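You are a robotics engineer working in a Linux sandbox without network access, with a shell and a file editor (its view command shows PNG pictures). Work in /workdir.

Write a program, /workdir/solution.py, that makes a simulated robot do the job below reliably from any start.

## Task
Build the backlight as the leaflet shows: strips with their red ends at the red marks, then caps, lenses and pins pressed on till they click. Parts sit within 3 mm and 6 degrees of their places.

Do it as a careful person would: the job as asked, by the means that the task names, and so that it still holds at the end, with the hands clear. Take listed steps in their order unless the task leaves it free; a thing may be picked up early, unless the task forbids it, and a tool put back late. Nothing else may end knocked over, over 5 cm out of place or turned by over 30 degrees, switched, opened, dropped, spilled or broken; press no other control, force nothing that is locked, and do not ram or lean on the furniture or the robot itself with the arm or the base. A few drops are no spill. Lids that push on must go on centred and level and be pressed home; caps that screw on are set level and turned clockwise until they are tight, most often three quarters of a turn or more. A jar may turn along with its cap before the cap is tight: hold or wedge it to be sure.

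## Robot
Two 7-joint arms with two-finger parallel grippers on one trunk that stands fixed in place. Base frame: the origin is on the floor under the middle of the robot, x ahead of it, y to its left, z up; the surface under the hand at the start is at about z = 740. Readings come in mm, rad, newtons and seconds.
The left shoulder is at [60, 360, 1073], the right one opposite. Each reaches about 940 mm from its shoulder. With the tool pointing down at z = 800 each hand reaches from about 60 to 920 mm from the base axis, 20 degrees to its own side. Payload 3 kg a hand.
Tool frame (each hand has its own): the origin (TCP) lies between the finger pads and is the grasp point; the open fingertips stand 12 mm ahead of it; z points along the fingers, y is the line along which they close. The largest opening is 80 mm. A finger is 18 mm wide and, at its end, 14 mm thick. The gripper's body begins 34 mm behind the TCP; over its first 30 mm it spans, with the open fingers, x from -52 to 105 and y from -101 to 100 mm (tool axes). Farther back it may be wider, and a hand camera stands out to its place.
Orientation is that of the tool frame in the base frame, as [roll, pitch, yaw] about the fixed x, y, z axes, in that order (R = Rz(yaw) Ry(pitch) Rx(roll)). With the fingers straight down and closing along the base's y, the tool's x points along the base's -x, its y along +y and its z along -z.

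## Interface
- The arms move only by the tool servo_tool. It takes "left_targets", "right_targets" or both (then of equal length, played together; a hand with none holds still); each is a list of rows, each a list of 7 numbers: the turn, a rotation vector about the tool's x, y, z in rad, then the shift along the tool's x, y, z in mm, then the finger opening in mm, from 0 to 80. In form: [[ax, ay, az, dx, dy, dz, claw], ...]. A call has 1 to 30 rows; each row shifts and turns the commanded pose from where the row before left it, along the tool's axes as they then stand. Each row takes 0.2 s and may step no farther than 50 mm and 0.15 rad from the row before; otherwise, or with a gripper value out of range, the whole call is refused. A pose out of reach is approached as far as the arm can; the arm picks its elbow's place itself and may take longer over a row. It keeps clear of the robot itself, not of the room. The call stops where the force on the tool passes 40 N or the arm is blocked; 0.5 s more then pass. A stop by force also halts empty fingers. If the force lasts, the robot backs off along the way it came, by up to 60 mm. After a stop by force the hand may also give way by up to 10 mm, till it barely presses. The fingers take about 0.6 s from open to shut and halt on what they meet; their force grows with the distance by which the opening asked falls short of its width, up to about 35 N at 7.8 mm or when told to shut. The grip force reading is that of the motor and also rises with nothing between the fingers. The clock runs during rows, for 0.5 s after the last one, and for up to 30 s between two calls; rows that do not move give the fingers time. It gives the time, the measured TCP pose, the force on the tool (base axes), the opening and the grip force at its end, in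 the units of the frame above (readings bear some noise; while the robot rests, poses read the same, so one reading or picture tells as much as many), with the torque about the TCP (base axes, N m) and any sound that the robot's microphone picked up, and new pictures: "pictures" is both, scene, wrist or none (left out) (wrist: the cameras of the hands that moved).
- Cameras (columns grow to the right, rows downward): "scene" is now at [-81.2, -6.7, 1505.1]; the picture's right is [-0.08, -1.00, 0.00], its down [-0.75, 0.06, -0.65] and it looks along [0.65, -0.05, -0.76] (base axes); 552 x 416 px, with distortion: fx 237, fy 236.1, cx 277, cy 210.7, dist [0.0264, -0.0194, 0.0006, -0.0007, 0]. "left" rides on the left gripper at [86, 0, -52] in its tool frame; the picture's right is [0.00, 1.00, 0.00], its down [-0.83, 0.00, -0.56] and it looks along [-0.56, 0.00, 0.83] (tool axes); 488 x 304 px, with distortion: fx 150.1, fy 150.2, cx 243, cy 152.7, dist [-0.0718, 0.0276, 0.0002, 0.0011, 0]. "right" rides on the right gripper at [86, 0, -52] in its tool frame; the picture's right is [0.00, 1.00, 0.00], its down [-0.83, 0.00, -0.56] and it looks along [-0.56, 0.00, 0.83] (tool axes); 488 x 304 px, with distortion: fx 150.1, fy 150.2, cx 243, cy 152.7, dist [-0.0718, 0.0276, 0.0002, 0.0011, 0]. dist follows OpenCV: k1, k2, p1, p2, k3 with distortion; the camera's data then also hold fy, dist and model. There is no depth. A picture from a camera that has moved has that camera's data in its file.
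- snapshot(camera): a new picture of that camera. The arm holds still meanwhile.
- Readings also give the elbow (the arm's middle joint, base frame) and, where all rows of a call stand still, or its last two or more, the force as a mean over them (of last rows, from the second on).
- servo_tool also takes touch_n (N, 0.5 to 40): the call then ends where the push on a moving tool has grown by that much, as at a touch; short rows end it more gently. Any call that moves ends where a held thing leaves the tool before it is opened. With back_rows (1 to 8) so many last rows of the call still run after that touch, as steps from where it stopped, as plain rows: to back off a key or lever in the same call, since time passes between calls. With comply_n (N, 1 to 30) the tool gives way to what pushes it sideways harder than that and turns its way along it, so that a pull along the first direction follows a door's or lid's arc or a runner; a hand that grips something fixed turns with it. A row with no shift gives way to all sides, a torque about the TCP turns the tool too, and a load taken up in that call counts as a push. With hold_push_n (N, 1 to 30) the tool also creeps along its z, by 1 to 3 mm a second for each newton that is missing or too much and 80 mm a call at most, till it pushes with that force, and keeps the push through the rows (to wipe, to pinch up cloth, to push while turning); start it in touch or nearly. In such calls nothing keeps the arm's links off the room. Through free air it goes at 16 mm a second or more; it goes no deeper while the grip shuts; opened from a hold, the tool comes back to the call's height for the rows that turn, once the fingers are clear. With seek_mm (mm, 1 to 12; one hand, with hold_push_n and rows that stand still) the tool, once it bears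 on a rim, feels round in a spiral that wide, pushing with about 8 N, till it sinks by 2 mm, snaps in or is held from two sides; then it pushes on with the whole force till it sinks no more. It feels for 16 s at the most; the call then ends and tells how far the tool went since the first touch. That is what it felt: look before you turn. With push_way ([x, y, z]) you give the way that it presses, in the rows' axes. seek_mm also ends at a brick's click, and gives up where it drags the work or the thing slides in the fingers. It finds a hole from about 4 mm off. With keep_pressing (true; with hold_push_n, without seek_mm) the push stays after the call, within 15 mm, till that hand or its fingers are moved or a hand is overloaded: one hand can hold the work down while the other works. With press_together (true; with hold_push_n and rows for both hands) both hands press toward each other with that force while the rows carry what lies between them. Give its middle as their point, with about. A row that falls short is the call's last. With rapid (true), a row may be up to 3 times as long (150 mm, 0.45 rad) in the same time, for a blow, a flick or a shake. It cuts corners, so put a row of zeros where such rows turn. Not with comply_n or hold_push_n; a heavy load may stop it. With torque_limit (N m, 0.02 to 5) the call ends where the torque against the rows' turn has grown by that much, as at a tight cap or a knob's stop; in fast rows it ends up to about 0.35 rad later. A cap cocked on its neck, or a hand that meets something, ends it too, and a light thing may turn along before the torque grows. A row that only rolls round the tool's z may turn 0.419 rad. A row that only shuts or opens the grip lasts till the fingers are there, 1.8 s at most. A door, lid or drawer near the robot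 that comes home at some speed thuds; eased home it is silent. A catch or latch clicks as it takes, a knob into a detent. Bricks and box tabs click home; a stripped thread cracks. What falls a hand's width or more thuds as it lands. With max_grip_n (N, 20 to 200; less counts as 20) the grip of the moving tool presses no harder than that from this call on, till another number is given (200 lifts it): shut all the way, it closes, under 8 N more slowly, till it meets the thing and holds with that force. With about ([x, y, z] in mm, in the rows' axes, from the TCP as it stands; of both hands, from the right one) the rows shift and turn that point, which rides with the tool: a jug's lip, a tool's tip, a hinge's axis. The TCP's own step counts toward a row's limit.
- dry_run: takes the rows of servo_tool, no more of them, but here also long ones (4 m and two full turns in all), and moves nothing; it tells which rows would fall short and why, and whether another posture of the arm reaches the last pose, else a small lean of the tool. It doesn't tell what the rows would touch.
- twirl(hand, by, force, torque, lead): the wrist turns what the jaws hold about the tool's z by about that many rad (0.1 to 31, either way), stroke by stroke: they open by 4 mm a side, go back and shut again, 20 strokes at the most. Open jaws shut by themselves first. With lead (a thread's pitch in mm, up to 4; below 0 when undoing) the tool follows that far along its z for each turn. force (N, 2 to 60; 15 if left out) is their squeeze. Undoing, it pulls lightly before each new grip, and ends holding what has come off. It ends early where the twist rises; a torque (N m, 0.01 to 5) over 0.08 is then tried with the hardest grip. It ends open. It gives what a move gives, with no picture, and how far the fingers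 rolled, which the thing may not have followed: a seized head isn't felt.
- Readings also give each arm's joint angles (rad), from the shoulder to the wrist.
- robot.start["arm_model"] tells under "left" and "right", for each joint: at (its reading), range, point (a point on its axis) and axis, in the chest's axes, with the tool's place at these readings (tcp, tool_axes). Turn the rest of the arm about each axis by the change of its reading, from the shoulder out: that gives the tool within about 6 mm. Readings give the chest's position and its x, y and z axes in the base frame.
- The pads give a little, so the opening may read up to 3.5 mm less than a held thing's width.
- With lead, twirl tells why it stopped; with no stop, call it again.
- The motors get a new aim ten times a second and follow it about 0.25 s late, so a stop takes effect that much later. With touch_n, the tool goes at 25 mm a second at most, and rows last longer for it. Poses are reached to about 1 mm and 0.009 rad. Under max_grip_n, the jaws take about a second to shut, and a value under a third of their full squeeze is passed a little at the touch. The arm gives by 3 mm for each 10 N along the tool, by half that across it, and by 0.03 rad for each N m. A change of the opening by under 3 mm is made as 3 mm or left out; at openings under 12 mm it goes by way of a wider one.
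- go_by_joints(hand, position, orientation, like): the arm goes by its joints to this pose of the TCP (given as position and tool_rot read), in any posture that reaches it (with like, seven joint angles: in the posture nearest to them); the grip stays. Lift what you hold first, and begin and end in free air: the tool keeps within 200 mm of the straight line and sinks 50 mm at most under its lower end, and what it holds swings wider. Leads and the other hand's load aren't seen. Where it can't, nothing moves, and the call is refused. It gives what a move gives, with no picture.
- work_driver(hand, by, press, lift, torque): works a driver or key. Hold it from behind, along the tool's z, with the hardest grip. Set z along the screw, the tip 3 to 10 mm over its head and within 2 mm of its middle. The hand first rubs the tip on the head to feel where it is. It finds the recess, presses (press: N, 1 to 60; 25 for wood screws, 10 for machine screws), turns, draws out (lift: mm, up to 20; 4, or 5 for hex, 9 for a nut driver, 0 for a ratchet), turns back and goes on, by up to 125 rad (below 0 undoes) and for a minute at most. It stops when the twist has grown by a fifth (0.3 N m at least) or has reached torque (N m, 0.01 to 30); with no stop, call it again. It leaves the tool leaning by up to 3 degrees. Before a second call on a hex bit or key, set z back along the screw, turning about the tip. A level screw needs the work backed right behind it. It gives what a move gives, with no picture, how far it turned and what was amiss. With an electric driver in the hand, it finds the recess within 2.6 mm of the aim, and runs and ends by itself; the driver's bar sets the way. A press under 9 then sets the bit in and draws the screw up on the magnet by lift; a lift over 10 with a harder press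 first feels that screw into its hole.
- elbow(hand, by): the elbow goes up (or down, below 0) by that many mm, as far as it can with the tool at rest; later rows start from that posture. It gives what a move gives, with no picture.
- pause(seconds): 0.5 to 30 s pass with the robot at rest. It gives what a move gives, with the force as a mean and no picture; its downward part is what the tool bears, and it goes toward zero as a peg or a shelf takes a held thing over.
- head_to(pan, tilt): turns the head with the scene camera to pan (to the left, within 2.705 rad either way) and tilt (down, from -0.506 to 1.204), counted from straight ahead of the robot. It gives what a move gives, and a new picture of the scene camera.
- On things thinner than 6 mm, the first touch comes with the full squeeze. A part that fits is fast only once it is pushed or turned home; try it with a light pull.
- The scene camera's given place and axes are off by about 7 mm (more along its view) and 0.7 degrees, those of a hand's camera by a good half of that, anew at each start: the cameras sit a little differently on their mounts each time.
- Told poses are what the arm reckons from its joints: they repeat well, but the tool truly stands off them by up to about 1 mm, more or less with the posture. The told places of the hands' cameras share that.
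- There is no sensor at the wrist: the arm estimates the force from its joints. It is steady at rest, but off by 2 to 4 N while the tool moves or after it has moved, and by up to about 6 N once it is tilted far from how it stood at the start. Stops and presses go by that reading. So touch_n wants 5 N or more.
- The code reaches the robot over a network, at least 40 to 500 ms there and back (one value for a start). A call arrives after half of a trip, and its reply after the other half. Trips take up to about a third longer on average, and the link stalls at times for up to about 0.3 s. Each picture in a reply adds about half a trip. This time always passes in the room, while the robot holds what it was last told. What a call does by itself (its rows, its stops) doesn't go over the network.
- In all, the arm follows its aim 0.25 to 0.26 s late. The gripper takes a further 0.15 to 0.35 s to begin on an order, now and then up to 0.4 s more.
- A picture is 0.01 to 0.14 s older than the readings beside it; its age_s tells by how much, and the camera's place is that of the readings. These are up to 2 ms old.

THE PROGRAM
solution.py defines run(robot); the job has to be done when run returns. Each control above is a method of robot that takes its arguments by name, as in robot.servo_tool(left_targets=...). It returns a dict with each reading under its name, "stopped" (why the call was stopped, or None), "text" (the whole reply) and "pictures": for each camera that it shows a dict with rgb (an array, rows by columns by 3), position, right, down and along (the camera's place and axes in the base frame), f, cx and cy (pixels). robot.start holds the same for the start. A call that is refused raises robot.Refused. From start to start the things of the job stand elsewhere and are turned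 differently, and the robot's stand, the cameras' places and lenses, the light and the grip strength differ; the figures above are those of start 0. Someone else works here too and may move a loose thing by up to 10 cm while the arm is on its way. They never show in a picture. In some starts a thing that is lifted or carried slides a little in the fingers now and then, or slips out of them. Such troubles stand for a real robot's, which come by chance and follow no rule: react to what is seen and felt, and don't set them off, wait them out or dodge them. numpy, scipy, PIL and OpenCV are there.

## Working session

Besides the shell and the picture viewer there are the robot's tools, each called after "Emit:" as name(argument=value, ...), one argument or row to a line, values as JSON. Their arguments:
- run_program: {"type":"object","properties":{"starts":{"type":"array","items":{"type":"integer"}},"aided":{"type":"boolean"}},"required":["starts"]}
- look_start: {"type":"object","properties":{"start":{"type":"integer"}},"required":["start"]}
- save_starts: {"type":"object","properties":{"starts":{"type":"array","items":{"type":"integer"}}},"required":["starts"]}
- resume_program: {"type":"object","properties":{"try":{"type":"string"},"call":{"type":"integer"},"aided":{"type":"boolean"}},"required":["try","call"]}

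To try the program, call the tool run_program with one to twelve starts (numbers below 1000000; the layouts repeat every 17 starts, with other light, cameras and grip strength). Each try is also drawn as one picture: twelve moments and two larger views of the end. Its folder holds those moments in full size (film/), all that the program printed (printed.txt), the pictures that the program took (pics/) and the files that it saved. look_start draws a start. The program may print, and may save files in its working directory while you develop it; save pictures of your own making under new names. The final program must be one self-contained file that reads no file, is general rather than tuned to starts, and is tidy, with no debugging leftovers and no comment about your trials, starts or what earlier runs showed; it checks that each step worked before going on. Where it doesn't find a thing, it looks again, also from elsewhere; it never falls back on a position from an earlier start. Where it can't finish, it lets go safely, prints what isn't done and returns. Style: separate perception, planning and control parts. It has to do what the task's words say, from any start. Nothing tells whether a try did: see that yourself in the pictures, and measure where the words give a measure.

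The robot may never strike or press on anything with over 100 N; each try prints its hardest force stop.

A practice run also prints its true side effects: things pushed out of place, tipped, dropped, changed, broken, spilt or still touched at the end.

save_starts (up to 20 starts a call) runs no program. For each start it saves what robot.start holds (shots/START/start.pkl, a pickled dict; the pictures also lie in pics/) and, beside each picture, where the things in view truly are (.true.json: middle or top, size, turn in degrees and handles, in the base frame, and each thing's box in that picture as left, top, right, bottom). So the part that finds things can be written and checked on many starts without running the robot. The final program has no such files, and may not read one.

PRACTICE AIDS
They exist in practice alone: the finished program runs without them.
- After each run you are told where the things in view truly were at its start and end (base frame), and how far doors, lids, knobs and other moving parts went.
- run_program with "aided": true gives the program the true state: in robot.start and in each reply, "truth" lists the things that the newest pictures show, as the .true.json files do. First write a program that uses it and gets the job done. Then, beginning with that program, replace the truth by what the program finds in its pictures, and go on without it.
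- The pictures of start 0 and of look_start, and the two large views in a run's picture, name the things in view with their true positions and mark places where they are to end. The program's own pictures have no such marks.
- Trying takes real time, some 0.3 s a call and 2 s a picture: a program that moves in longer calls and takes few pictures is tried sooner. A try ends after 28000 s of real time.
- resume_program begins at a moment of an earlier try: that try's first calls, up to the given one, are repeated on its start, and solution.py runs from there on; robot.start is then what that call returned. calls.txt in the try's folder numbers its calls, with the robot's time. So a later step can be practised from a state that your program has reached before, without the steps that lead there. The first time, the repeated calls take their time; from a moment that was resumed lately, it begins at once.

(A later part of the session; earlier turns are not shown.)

View /workdir/v/l1.png

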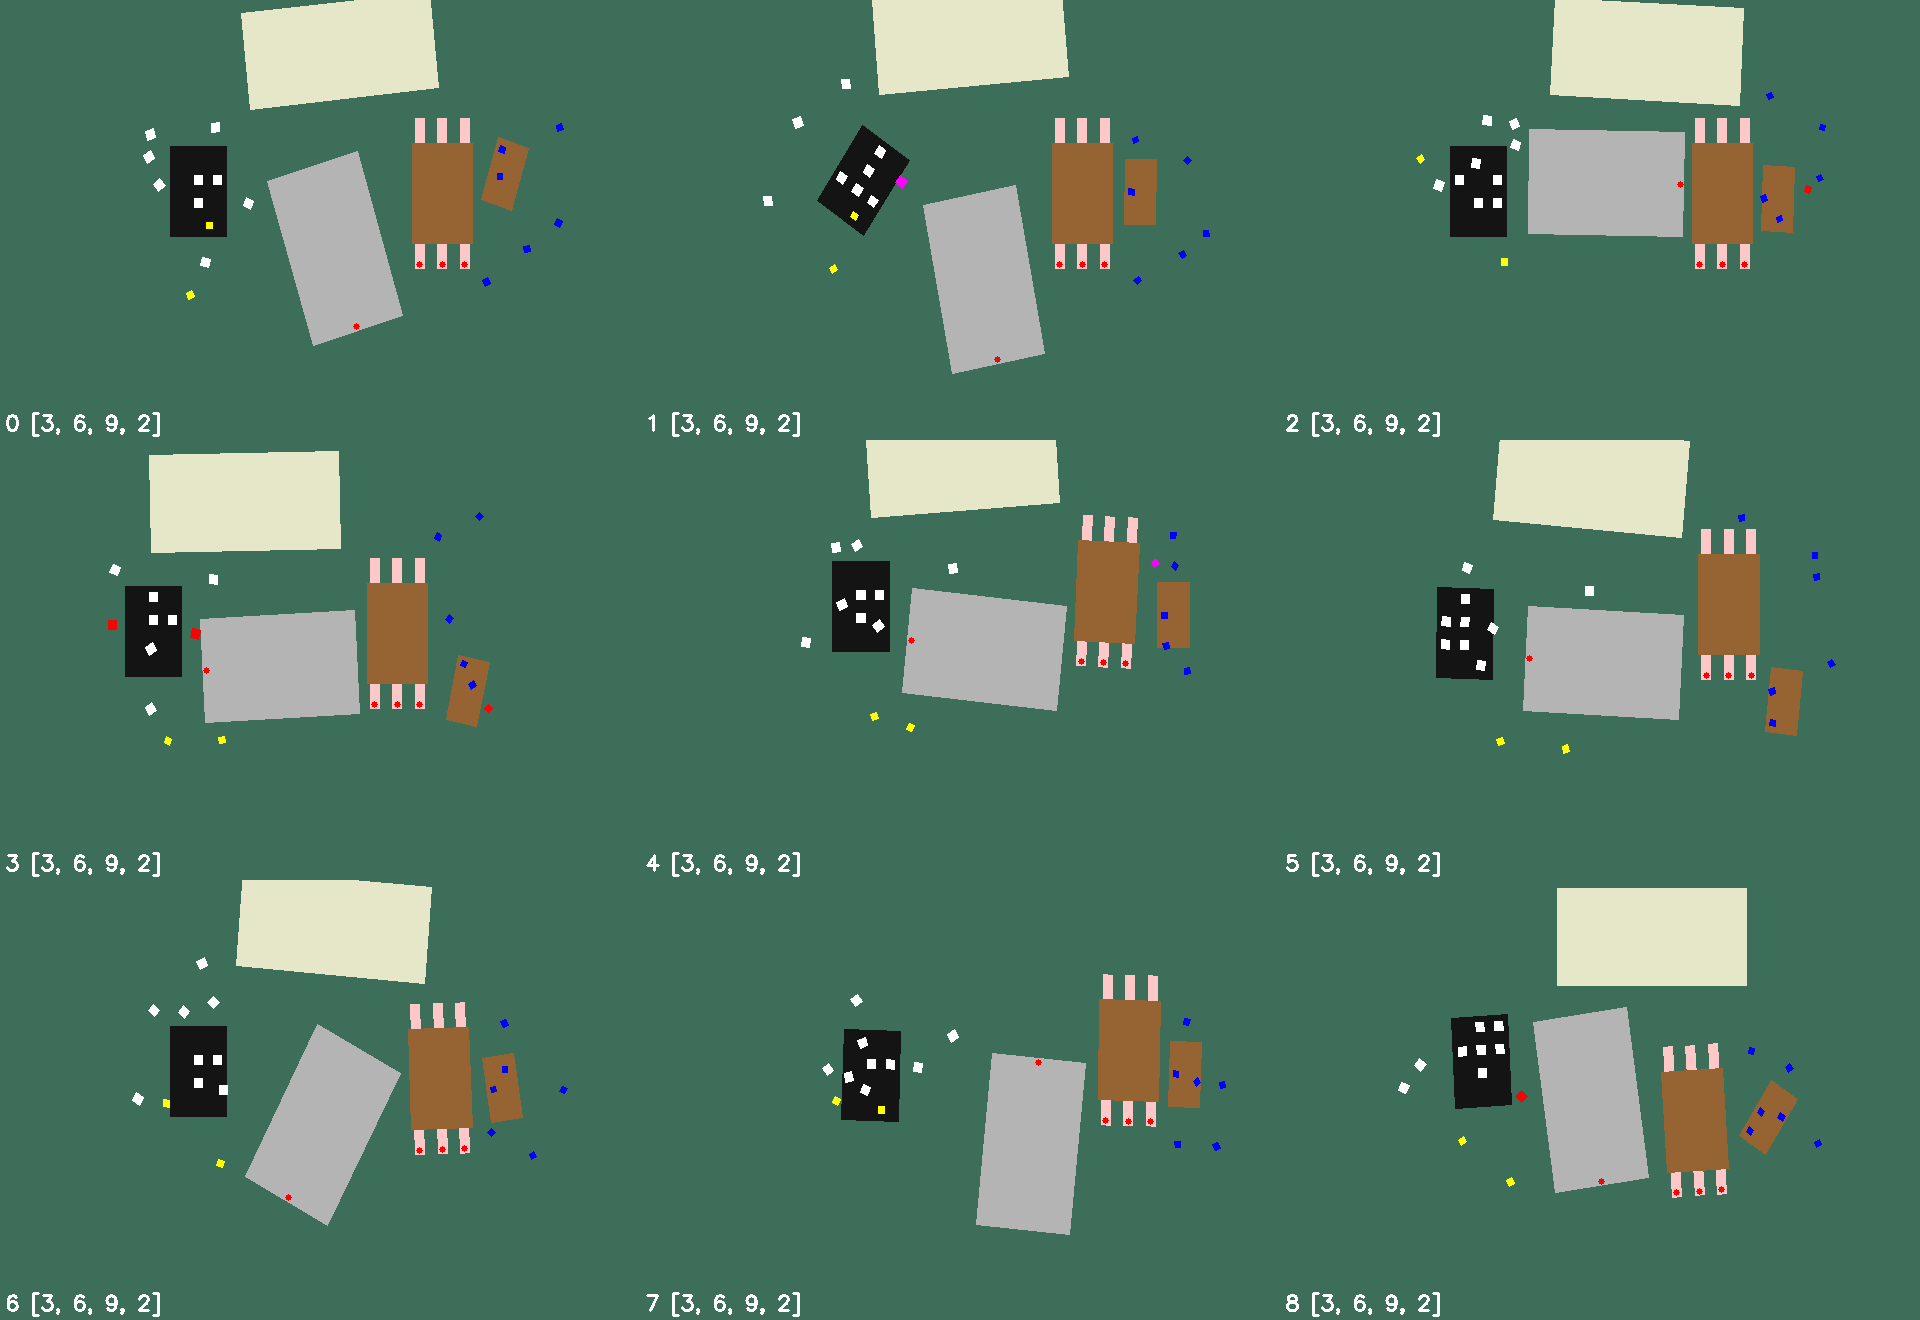

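View /workdir/v/l2.png

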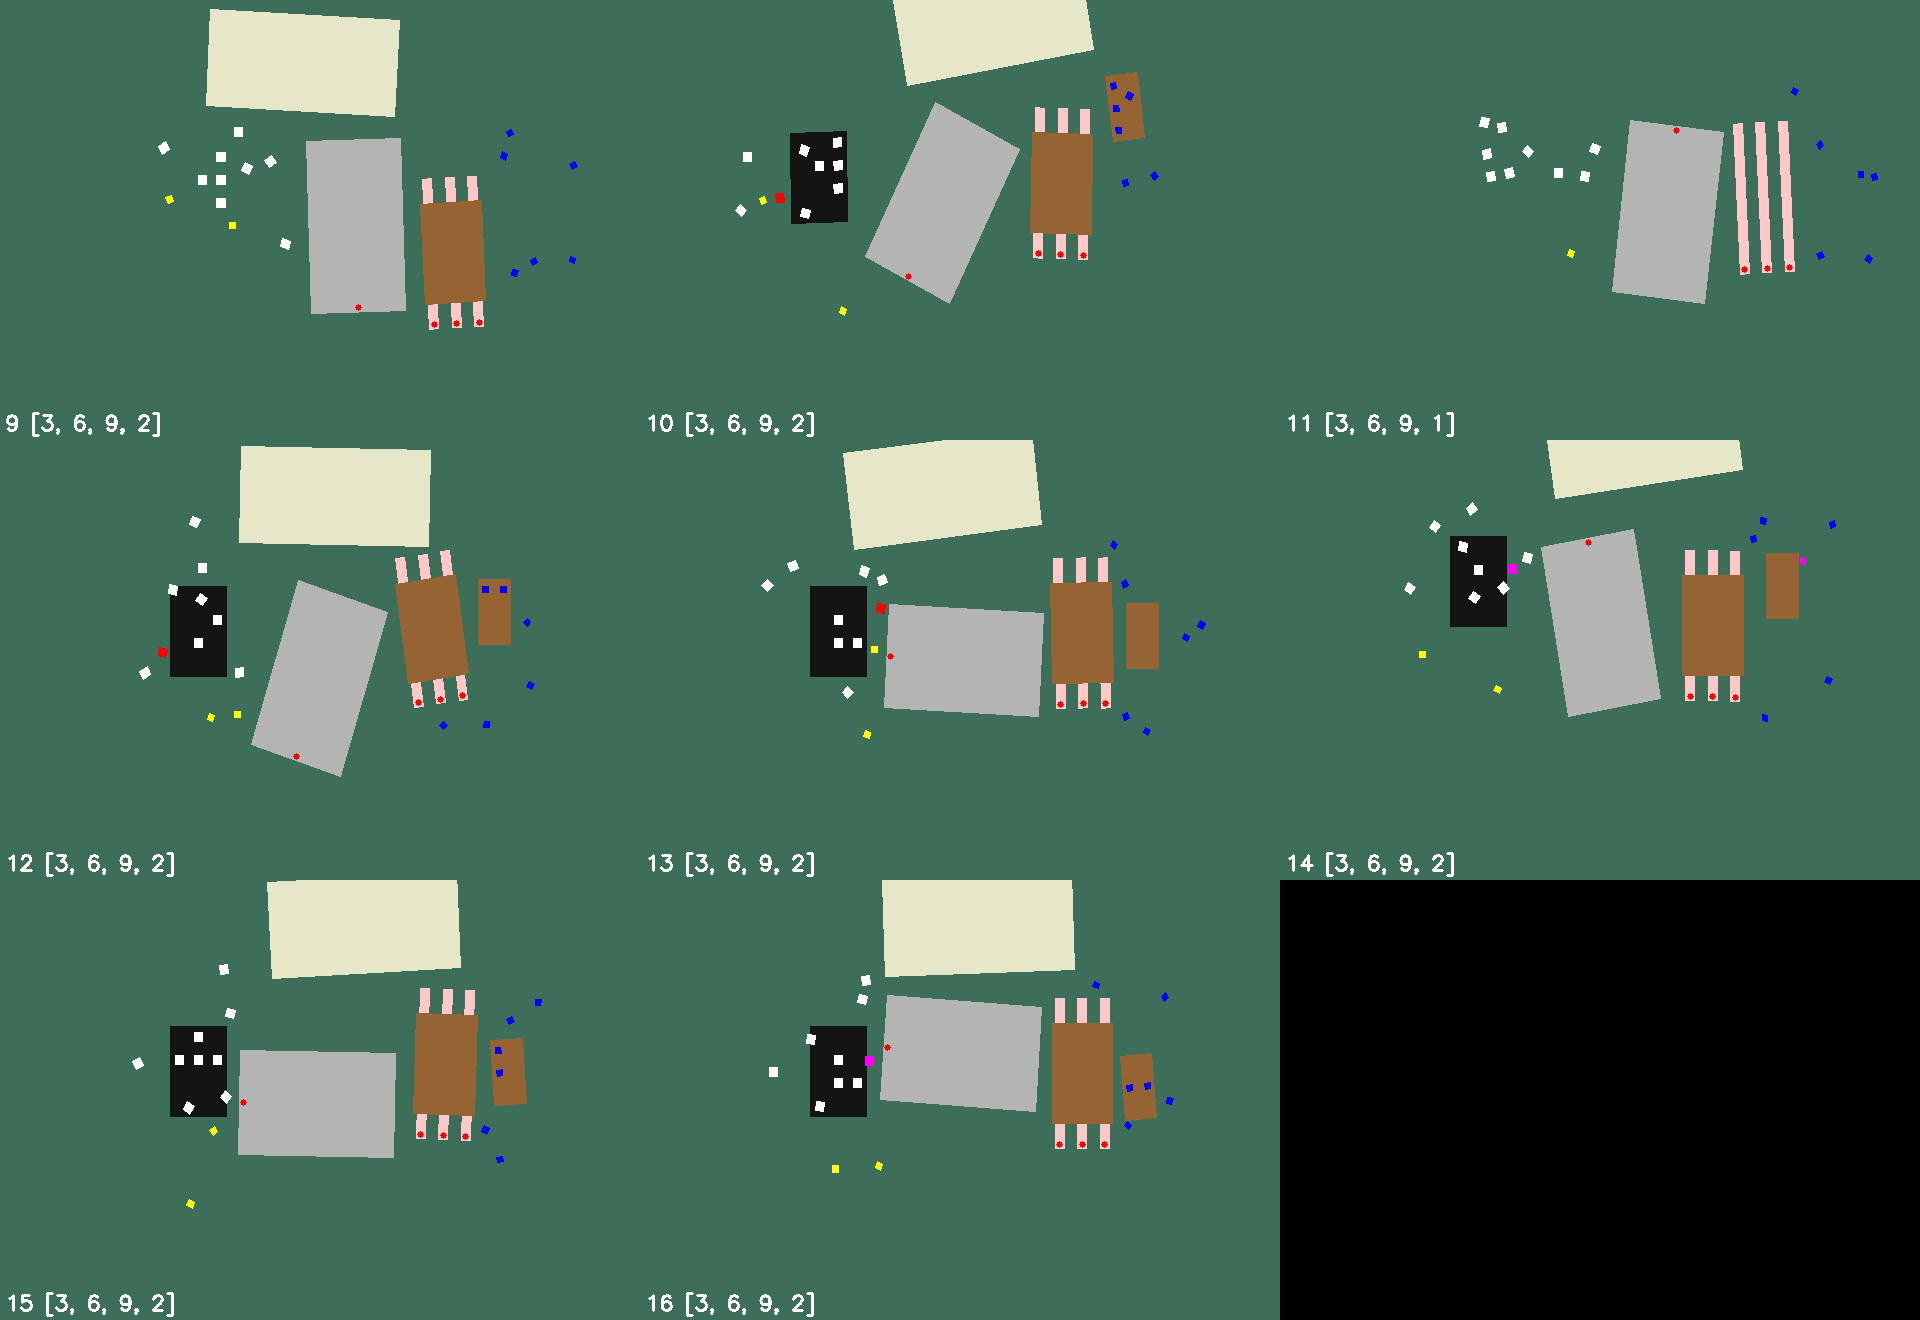

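```bash
cd /workdir && tail -c +3000 runs/008_start3/printed.txt | sed 's/stopped in row.*as far along as the tool got/TOUCH/' | cut -c1-220 | head -80; cat runs/009_start3/printed.txt | cut -c1-200 | tail -50
```

```text
diode strip [673.0, -222.0, 762.0] 0.0 0 [758.0, 767.0]
   T strip rest [673.0, -172.0, 749.0] -90.0 0 [740.0, 758.0]
  [22] 54.1  R3 [607.1, 88.9, 759.7] F[-0.2, 1.2, 2.2] op29.6/0.1   
  [23] 55.7  R5 [607.1, 89.1, 809.3] F[1.5, -0.2, -0.4] op29.6/0.1 {'pictures': 'wrist'}  
   T backlight chassis [607.0, 89.0, 750.0] -87.0 0 [740.0, 761.0]
   T diode strip [607.0, 88.0, 755.0] -87.0 0 [751.0, 760.0]
   T diode strip [673.0, -172.0, 762.0] 0.0 0 [758.0, 767.0]
   T diode strip [673.0, -222.0, 762.0] 0.0 0 [758.0, 767.0]
   T strip rest [673.0, -172.0, 749.0] -90.0 0 [740.0, 758.0]
   fit [607.29  88.33 752.8 ] -87.51 0.98 97
  [24] 56.8  R2 [607.8, 89.4, 858.8] F[0.7, 0.2, -0.1] op29.6/0.1   
  [25] 60.4  R15 [652.7, -320.6, 789.4] F[0.8, 0.6, 0.6] op29.6/0.1 {'pictures': 'wrist'}  
   fit [ 612.64 -320.2   752.  ] -0.01 1.0 23
  [26] 62.4  R7 [613.4, -320.2, 789.9] F[1.5, 0.1, -0.2] op29.6/0.1 {'pictures': 'wrist'}  
   fit [ 612.67 -320.31  751.7 ] -0.01 1.0 51
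  [27] 63.7  R3 [613.3, -320.4, 767.7] F[1.1, 0.7, 1.5] op29.6/0.1   
  [28] 65.5  R4 [613.3, -320.4, 767.7] F[1.2, 0.7, 1.4] op10.5/47.3   
  [29] 66.7  R3 [613.3, -320.4, 767.7] F[1.2, 0.7, 1.4] op10.5/47.1 {'pictures': 'wrist'}  
   fit [ 612.72 -320.25  751.7 ] -0.02 0.77 10
inhand [ 0.57  0.18 16.01]
  [30] 69.8  R12 [614.5, -46.3, 787.2] F[0.8, 0.4, 0.9] op10.5/46.6 {'pictures': 'wrist'}  
  [31] 71.6  R5 [614.6, -45.8, 769.7] F[1.6, -0.9, 1.3] op10.5/46.6 {'touch_n': 6} TOUCH
cap foot [0.5  0.17 2.47]
  [32] 72.8  R3 [614.6, -45.8, 769.7] F[1.7, -0.9, 1.5] op10.5/46.9 {'pictures': 'wrist'}  
   T retaining cap [907.0, -355.0, 745.0] -45.0 0 [740.0, 751.0]
   T retaining cap [614.0, -46.0, 760.0] 69.0 0 [754.0, 765.0]
   T retaining cap [702.0, -288.0, 745.0] 49.0 0 [740.0, 751.0]
   T cap board [558.0, -328.0, 746.0] -102.0 0 [740.0, 752.0]
  [33] 74.5  R5 [614.6, -45.8, 769.6] F[1.7, -0.2, 8.7] op10.5/46.9 {'hold_push_n': 10}  
cap foot [0.57 0.24 2.37]
  [34] 76.0  R5 [614.7, -45.7, 769.3] F[-2.9, -2.8, 19.2] op10.5/46.8 {'hold_push_n': 20}  
cap foot [0.67 0.34 2.07]
  [35] 77.6  R5 [614.8, -46.0, 768.1] F[-7.1, -5.3, 30.2] op10.5/46.5 {'hold_push_n': 30}  heard: snap
cap foot [0.77 0.04 0.87]
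  [36] 78.8  R3 [614.9, -46.0, 768.1] F[-6.9, -5.1, 30.0] op10.5/47.0 {'pictures': 'wrist'}  
   T retaining cap [907.0, -355.0, 745.0] -45.0 0 [740.0, 751.0]
   T retaining cap [614.0, -46.0, 759.0] 72.0 1 [753.0, 764.0]
   T retaining cap [702.0, -288.0, 745.0] 49.0 0 [740.0, 751.0]
   T cap board [558.0, -328.0, 746.0] -102.0 0 [740.0, 752.0]
  [37] 81.1  R3 [614.5, -46.3, 768.1] F[1.1, -1.3, 1.5] op21.4/0.1   
  [38] 82.5  R4 [614.4, -46.6, 794.2] F[2.5, 1.3, -0.3] op21.4/0.0 {'pictures': 'wrist'}  
   T backlight chassis [608.0, 88.0, 750.0] -87.0 0 [740.0, 761.0]
   T diode strip [607.0, 88.0, 755.0] -87.0 0 [751.0, 760.0]
   T diode strip [673.0, -172.0, 762.0] 0.0 0 [758.0, 767.0]
   T diode strip [673.0, -222.0, 762.0] 0.0 0 [758.0, 767.0]
   T retaining cap [866.0, -263.0, 745.0] 63.0 0 [740.0, 751.0]
   T retaining cap [907.0, -355.0, 745.0] -45.0 0 [740.0, 751.0]
   T retaining cap [614.0, -47.0, 759.0] 75.0 0 [753.0, 764.0]
   T retaining cap [702.0, -288.0, 745.0] 49.0 0 [740.0, 751.0]
   T strip rest [673.0, -172.0, 749.0] -90.0 0 [740.0, 758.0]
   T cap board [558.0, -328.0, 746.0] -102.0 0 [740.0, 752.0]
  [39] 85.6  R12 [448.2, -479.9, 937.6] F[1.9, 2.1, -1.0] op21.4/0.0   
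  [40] 87.8  L8 [561.3, 376.4, 775.8] F[-0.7, 1.5, 1.0] op33.9/0.0 {'pictures': 'wrist'}  
   fit [521.57 376.27 740.  ] 0.0 1.0 34
  [41] 89.8  L7 [521.0, 377.1, 775.8] F[1.8, -1.0, 0.3] op33.9/0.1 {'pictures': 'wrist'}  
   fit [521.62 376.17 740.51] 0.0 0.91 62
  [42] 91.1  L3 [521.1, 377.3, 753.9] F[0.4, 0.6, -0.3] op33.9/0.0   
  [43] 92.9  L4 [521.1, 377.2, 753.9] F[0.4, 0.7, -0.2] op16.4/47.0   
  [44] 94.1  L3 [521.1, 377.2, 753.9] F[0.4, 0.7, -0.1] op16.4/47.0 {'pictures': 'wrist'}  
   fit [521.66 377.15 740.51] -0.0 1.0 24
inhand [-0.54 -1.05 13.9 ]
  [45] 97.0  L11 [602.2, 169.4, 786.2] F[1.3, -0.1, 0.9] op16.4/47.2 {'pictures': 'wrist'}  
  [46] 98.8  L5 [602.0, 169.3, 769.4] F[1.7, -0.4, 3.0] op16.4/47.7 {'touch_n': 6} TOUCH
lens foot [-0.77 -0.48  3.51]
  [47] 100.0  L3 [602.1, 169.2, 769.4] F[1.7, -0.5, 3.1] op16.4/46.8 {'pictures': 'wrist'}  
   T diode lens [747.0, 370.0, 756.0] -90.0 0 [752.0, 760.0]
   T diode lens [781.0, 237.0, 744.0] 87.0 0 [740.0, 748.0]
   T diode lens [691.0, 461.0, 744.0] 90.0 180 [740.0, 748.0]
   T diode lens [701.0, 370.0, 756.0] -90.0 0 [752.0, 760.0]
   T diode lens [701.0, 328.0, 756.0] -90.0 0 [752.0, 760.0]
   T diode lens [603.0, 170.0, 760.0] 30.0 0 [755.0, 764.0]
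   T diode lens [642.0, 376.0, 756.0] 31.0 0 [752.0, 760.0]
   T diode lens [672.0, 276.0, 744.0] -15.0 180 [740.0, 748.0]
  [48] 101.6  L5 [602.9, 168.7, 768.0] F[0.1, 1.2, 10.4] op16.4/47.0 {'hold_push_n': 10}  
lens foot [ 0.18 -1.08  2.11]
  [49] 103.2  L5 [603.0, 168.6, 767.9] F[-3.0, 0.9, 18.9] op16.4/47.2 {'hold_push_n': 20}  
lens foot [ 0.31 -1.2   2.01]
  [50] 104.8  L5 [603.1, 168.7, 766.7] F[-7.7, 3.9, 30.2] op16.4/46.9 {'hold_push_n': 30}  heard: snap
lens foot [ 0.45 -1.1   0.81]
  [51] 107.2  L3 [603.8, 168.8, 766.8] F[2.5, 0.5, 2.5] op28.5/0.1   
  [16] 133.8  R1 [599.6, -520.4, 786.8] F[0.4, 0.7, 0.5] op13.7/0.0  
  [17] 136.8  R12 [599.3, -520.6, 768.3] F[2.6, 0.5, 0.4] op13.7/0.1  
  [18] 139.3  R10 [599.8, -519.5, 754.5] F[0.5, -1.0, 0.4] op13.7/0.1 {'touch_n': 6} stopped in row 9 (right hand): TOUCH
LEAN 20 19.7 tcp above 14.5 box model 14.354492739361831 [0.13, 0.22, 0.18]
  [19] 140.1  R1 [599.2, -520.3, 779.0] F[1.9, 0.0, -1.0] op13.7/0.1  
  [20] 141.5  R4 [599.4, -521.3, 768.3] F[1.5, -0.3, 0.1] op13.7/0.0  
  [21] 144.0  R10 [599.3, -520.9, 755.1] F[1.9, 0.3, 1.5] op13.7/0.1 {'touch_n': 6} stopped in row 9 (right hand): TOUCH
LEAN 35 35.3 tcp above 15.100000000000023 box model 14.9920124586273 [-0.09, 0.47, 0.03]
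  [22] 144.9  R1 [599.2, -520.5, 779.6] F[2.2, -0.8, -1.5] op13.7/0.0  
  [23] 146.0  R3 [600.3, -519.4, 779.1] F[2.7, 0.8, 0.0] op13.7/0.0  right hand out of reach, approached as far as the arm can: row 2 (row 2: joint 6 at its end (1 is at the shoulder); short by 13.0 m
  [24] 147.6  R16 [600.5, -520.9, 776.2] F[1.6, 0.2, 0.3] op13.7/0.1 {'touch_n': 6} right hand out of reach, approached as far as the arm can: row 5 (row 5: joint 6 at its end (1 is at the shoulder); 
LEAN 42 40.1 tcp above 36.200000000000045 box model 14.939913362958464 [0.0, 0.2, 0.04]
  [25] 148.4  R1 [600.0, -520.7, 800.4] F[2.7, 0.4, -1.8] op13.7/0.1  
  [26] 149.4  L2 [601.9, 169.7, 853.9] F[1.7, 2.2, -0.2] op28.5/0.2  
  [27] 151.4  L7 [498.8, 218.6, 778.7] F[1.3, 0.8, 0.2] op24.6/0.1 {'pictures': 'wrist'} 
   pin [456.06 216.76 746.5 ] 11.4 0.85
  [28] 153.2  L6 [463.8, 218.4, 781.7] F[-0.9, 1.8, 0.9] op24.6/0.1 {'pictures': 'wrist'} 
   pin [456.3  216.99 747.35] 11.5 0.89
  [29] 154.7  L4 [464.0, 218.9, 756.2] F[1.4, 1.1, 0.7] op24.6/0.1  
  [30] 156.1  L2 [464.0, 219.0, 756.2] F[2.0, 1.6, -0.7] op11.3/47.3  
inhand [ 1.59 -0.47 15.3 ] [-0.71  0.   -0.71]
  [31] 157.5  L4 [464.3, 219.2, 786.3] F[1.9, 1.2, -0.7] op11.3/47.0 {'pictures': 'wrist'} 
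   T support pin [458.0, 338.0, 746.0] 155.0 90 [740.0, 753.0]
  [32] 163.1  L17 [601.4, 345.7, 784.7] F[2.5, 1.1, 0.7] op10.9/46.9 {'pictures': 'wrist'} 
   fit [612.24 344.38 752.  ] 0.0 0.62 10
err [ 0.77  0.73 -0.38]
  [33] 165.3  L8 [601.4, 344.7, 769.8] F[3.1, 0.9, 2.4] op10.5/47.3 {'touch_n': 6} stopped in row 8 (left hand): TOUCH
tip [ 0.75 -0.27 -1.29]
  [34] 166.5  L3 [601.4, 344.8, 769.8] F[3.5, 1.3, 1.8] op10.9/46.9 {'pictures': 'wrist'} 
  [35] 167.7  L1 [601.4, 344.8, 769.8] F[3.6, 1.2, 1.7] op21.8/0.1  
  [36] 169.1  L4 [581.0, 344.9, 792.4] F[1.7, 0.2, 1.9] op21.8/0.0 {'pictures': 'wrist'} 
  [37] 170.2  L2 [580.7, 344.6, 842.3] F[2.7, 0.4, 1.2] op21.8/0.1  
  [38] 173.2  L12 [500.0, 338.0, 778.1] F[1.6, 1.0, 3.5] op25.0/0.1 {'pictures': 'wrist'} 
   pin [460.88 336.68 746.5 ] 154.7 0.88
  [39] 176.2  L12 [454.0, 340.1, 780.8] F[3.4, 1.6, 1.5] op25.0/0.1 {'pictures': 'wrist'} 
   pin [460.87 336.74 746.72] 155.0 0.74
  [40] 177.7  L4 [453.7, 340.2, 756.4] F[0.5, 0.0, 3.8] op25.0/0.0  
  [41] 179.1  L2 [453.7, 340.3, 756.4] F[1.2, 0.2, 3.2] op10.9/46.8  
inhand [-3.91 -0.17 15.06] [ 0.81 -0.   -0.59]
  [42] 180.5  L4 [453.7, 340.4, 786.5] F[1.6, -1.1, -0.2] op10.9/47.1 {'pictures': 'wrist'} 
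  [43] 189.2  L27 [599.3, 393.7, 785.1] F[1.9, 1.9, 2.3] op10.9/46.9 {'pictures': 'wrist'} 
   fit [609.3 392.2 752. ] 0.0 0.69 9
err [-0.63  0.32  0.25]
  [44] 191.6  L8 [600.3, 393.0, 766.6] F[2.9, -1.1, 5.4] op10.9/47.3 {'touch_n': 6} stopped in row 8 (left hand): TOUCH
tip [ 0.37 -0.37 -4.25]
  [45] 192.8  L3 [600.2, 392.9, 766.6] F[2.4, -0.5, 5.0] op10.9/46.7 {'pictures': 'wrist'} 
  [46] 193.8  L1 [600.1, 392.9, 766.6] F[2.2, -0.7, 3.9] op21.8/0.0  
  [47] 195.2  L4 [577.0, 389.4, 785.3] F[2.1, -0.2, -0.5] op21.8/0.0 {'pictures': 'wrist'} 
  [48] 196.3  L2 [576.3, 389.6, 834.8] F[1.5, -0.5, 2.4] op21.8/0.0  
wall 215 calls 48
```

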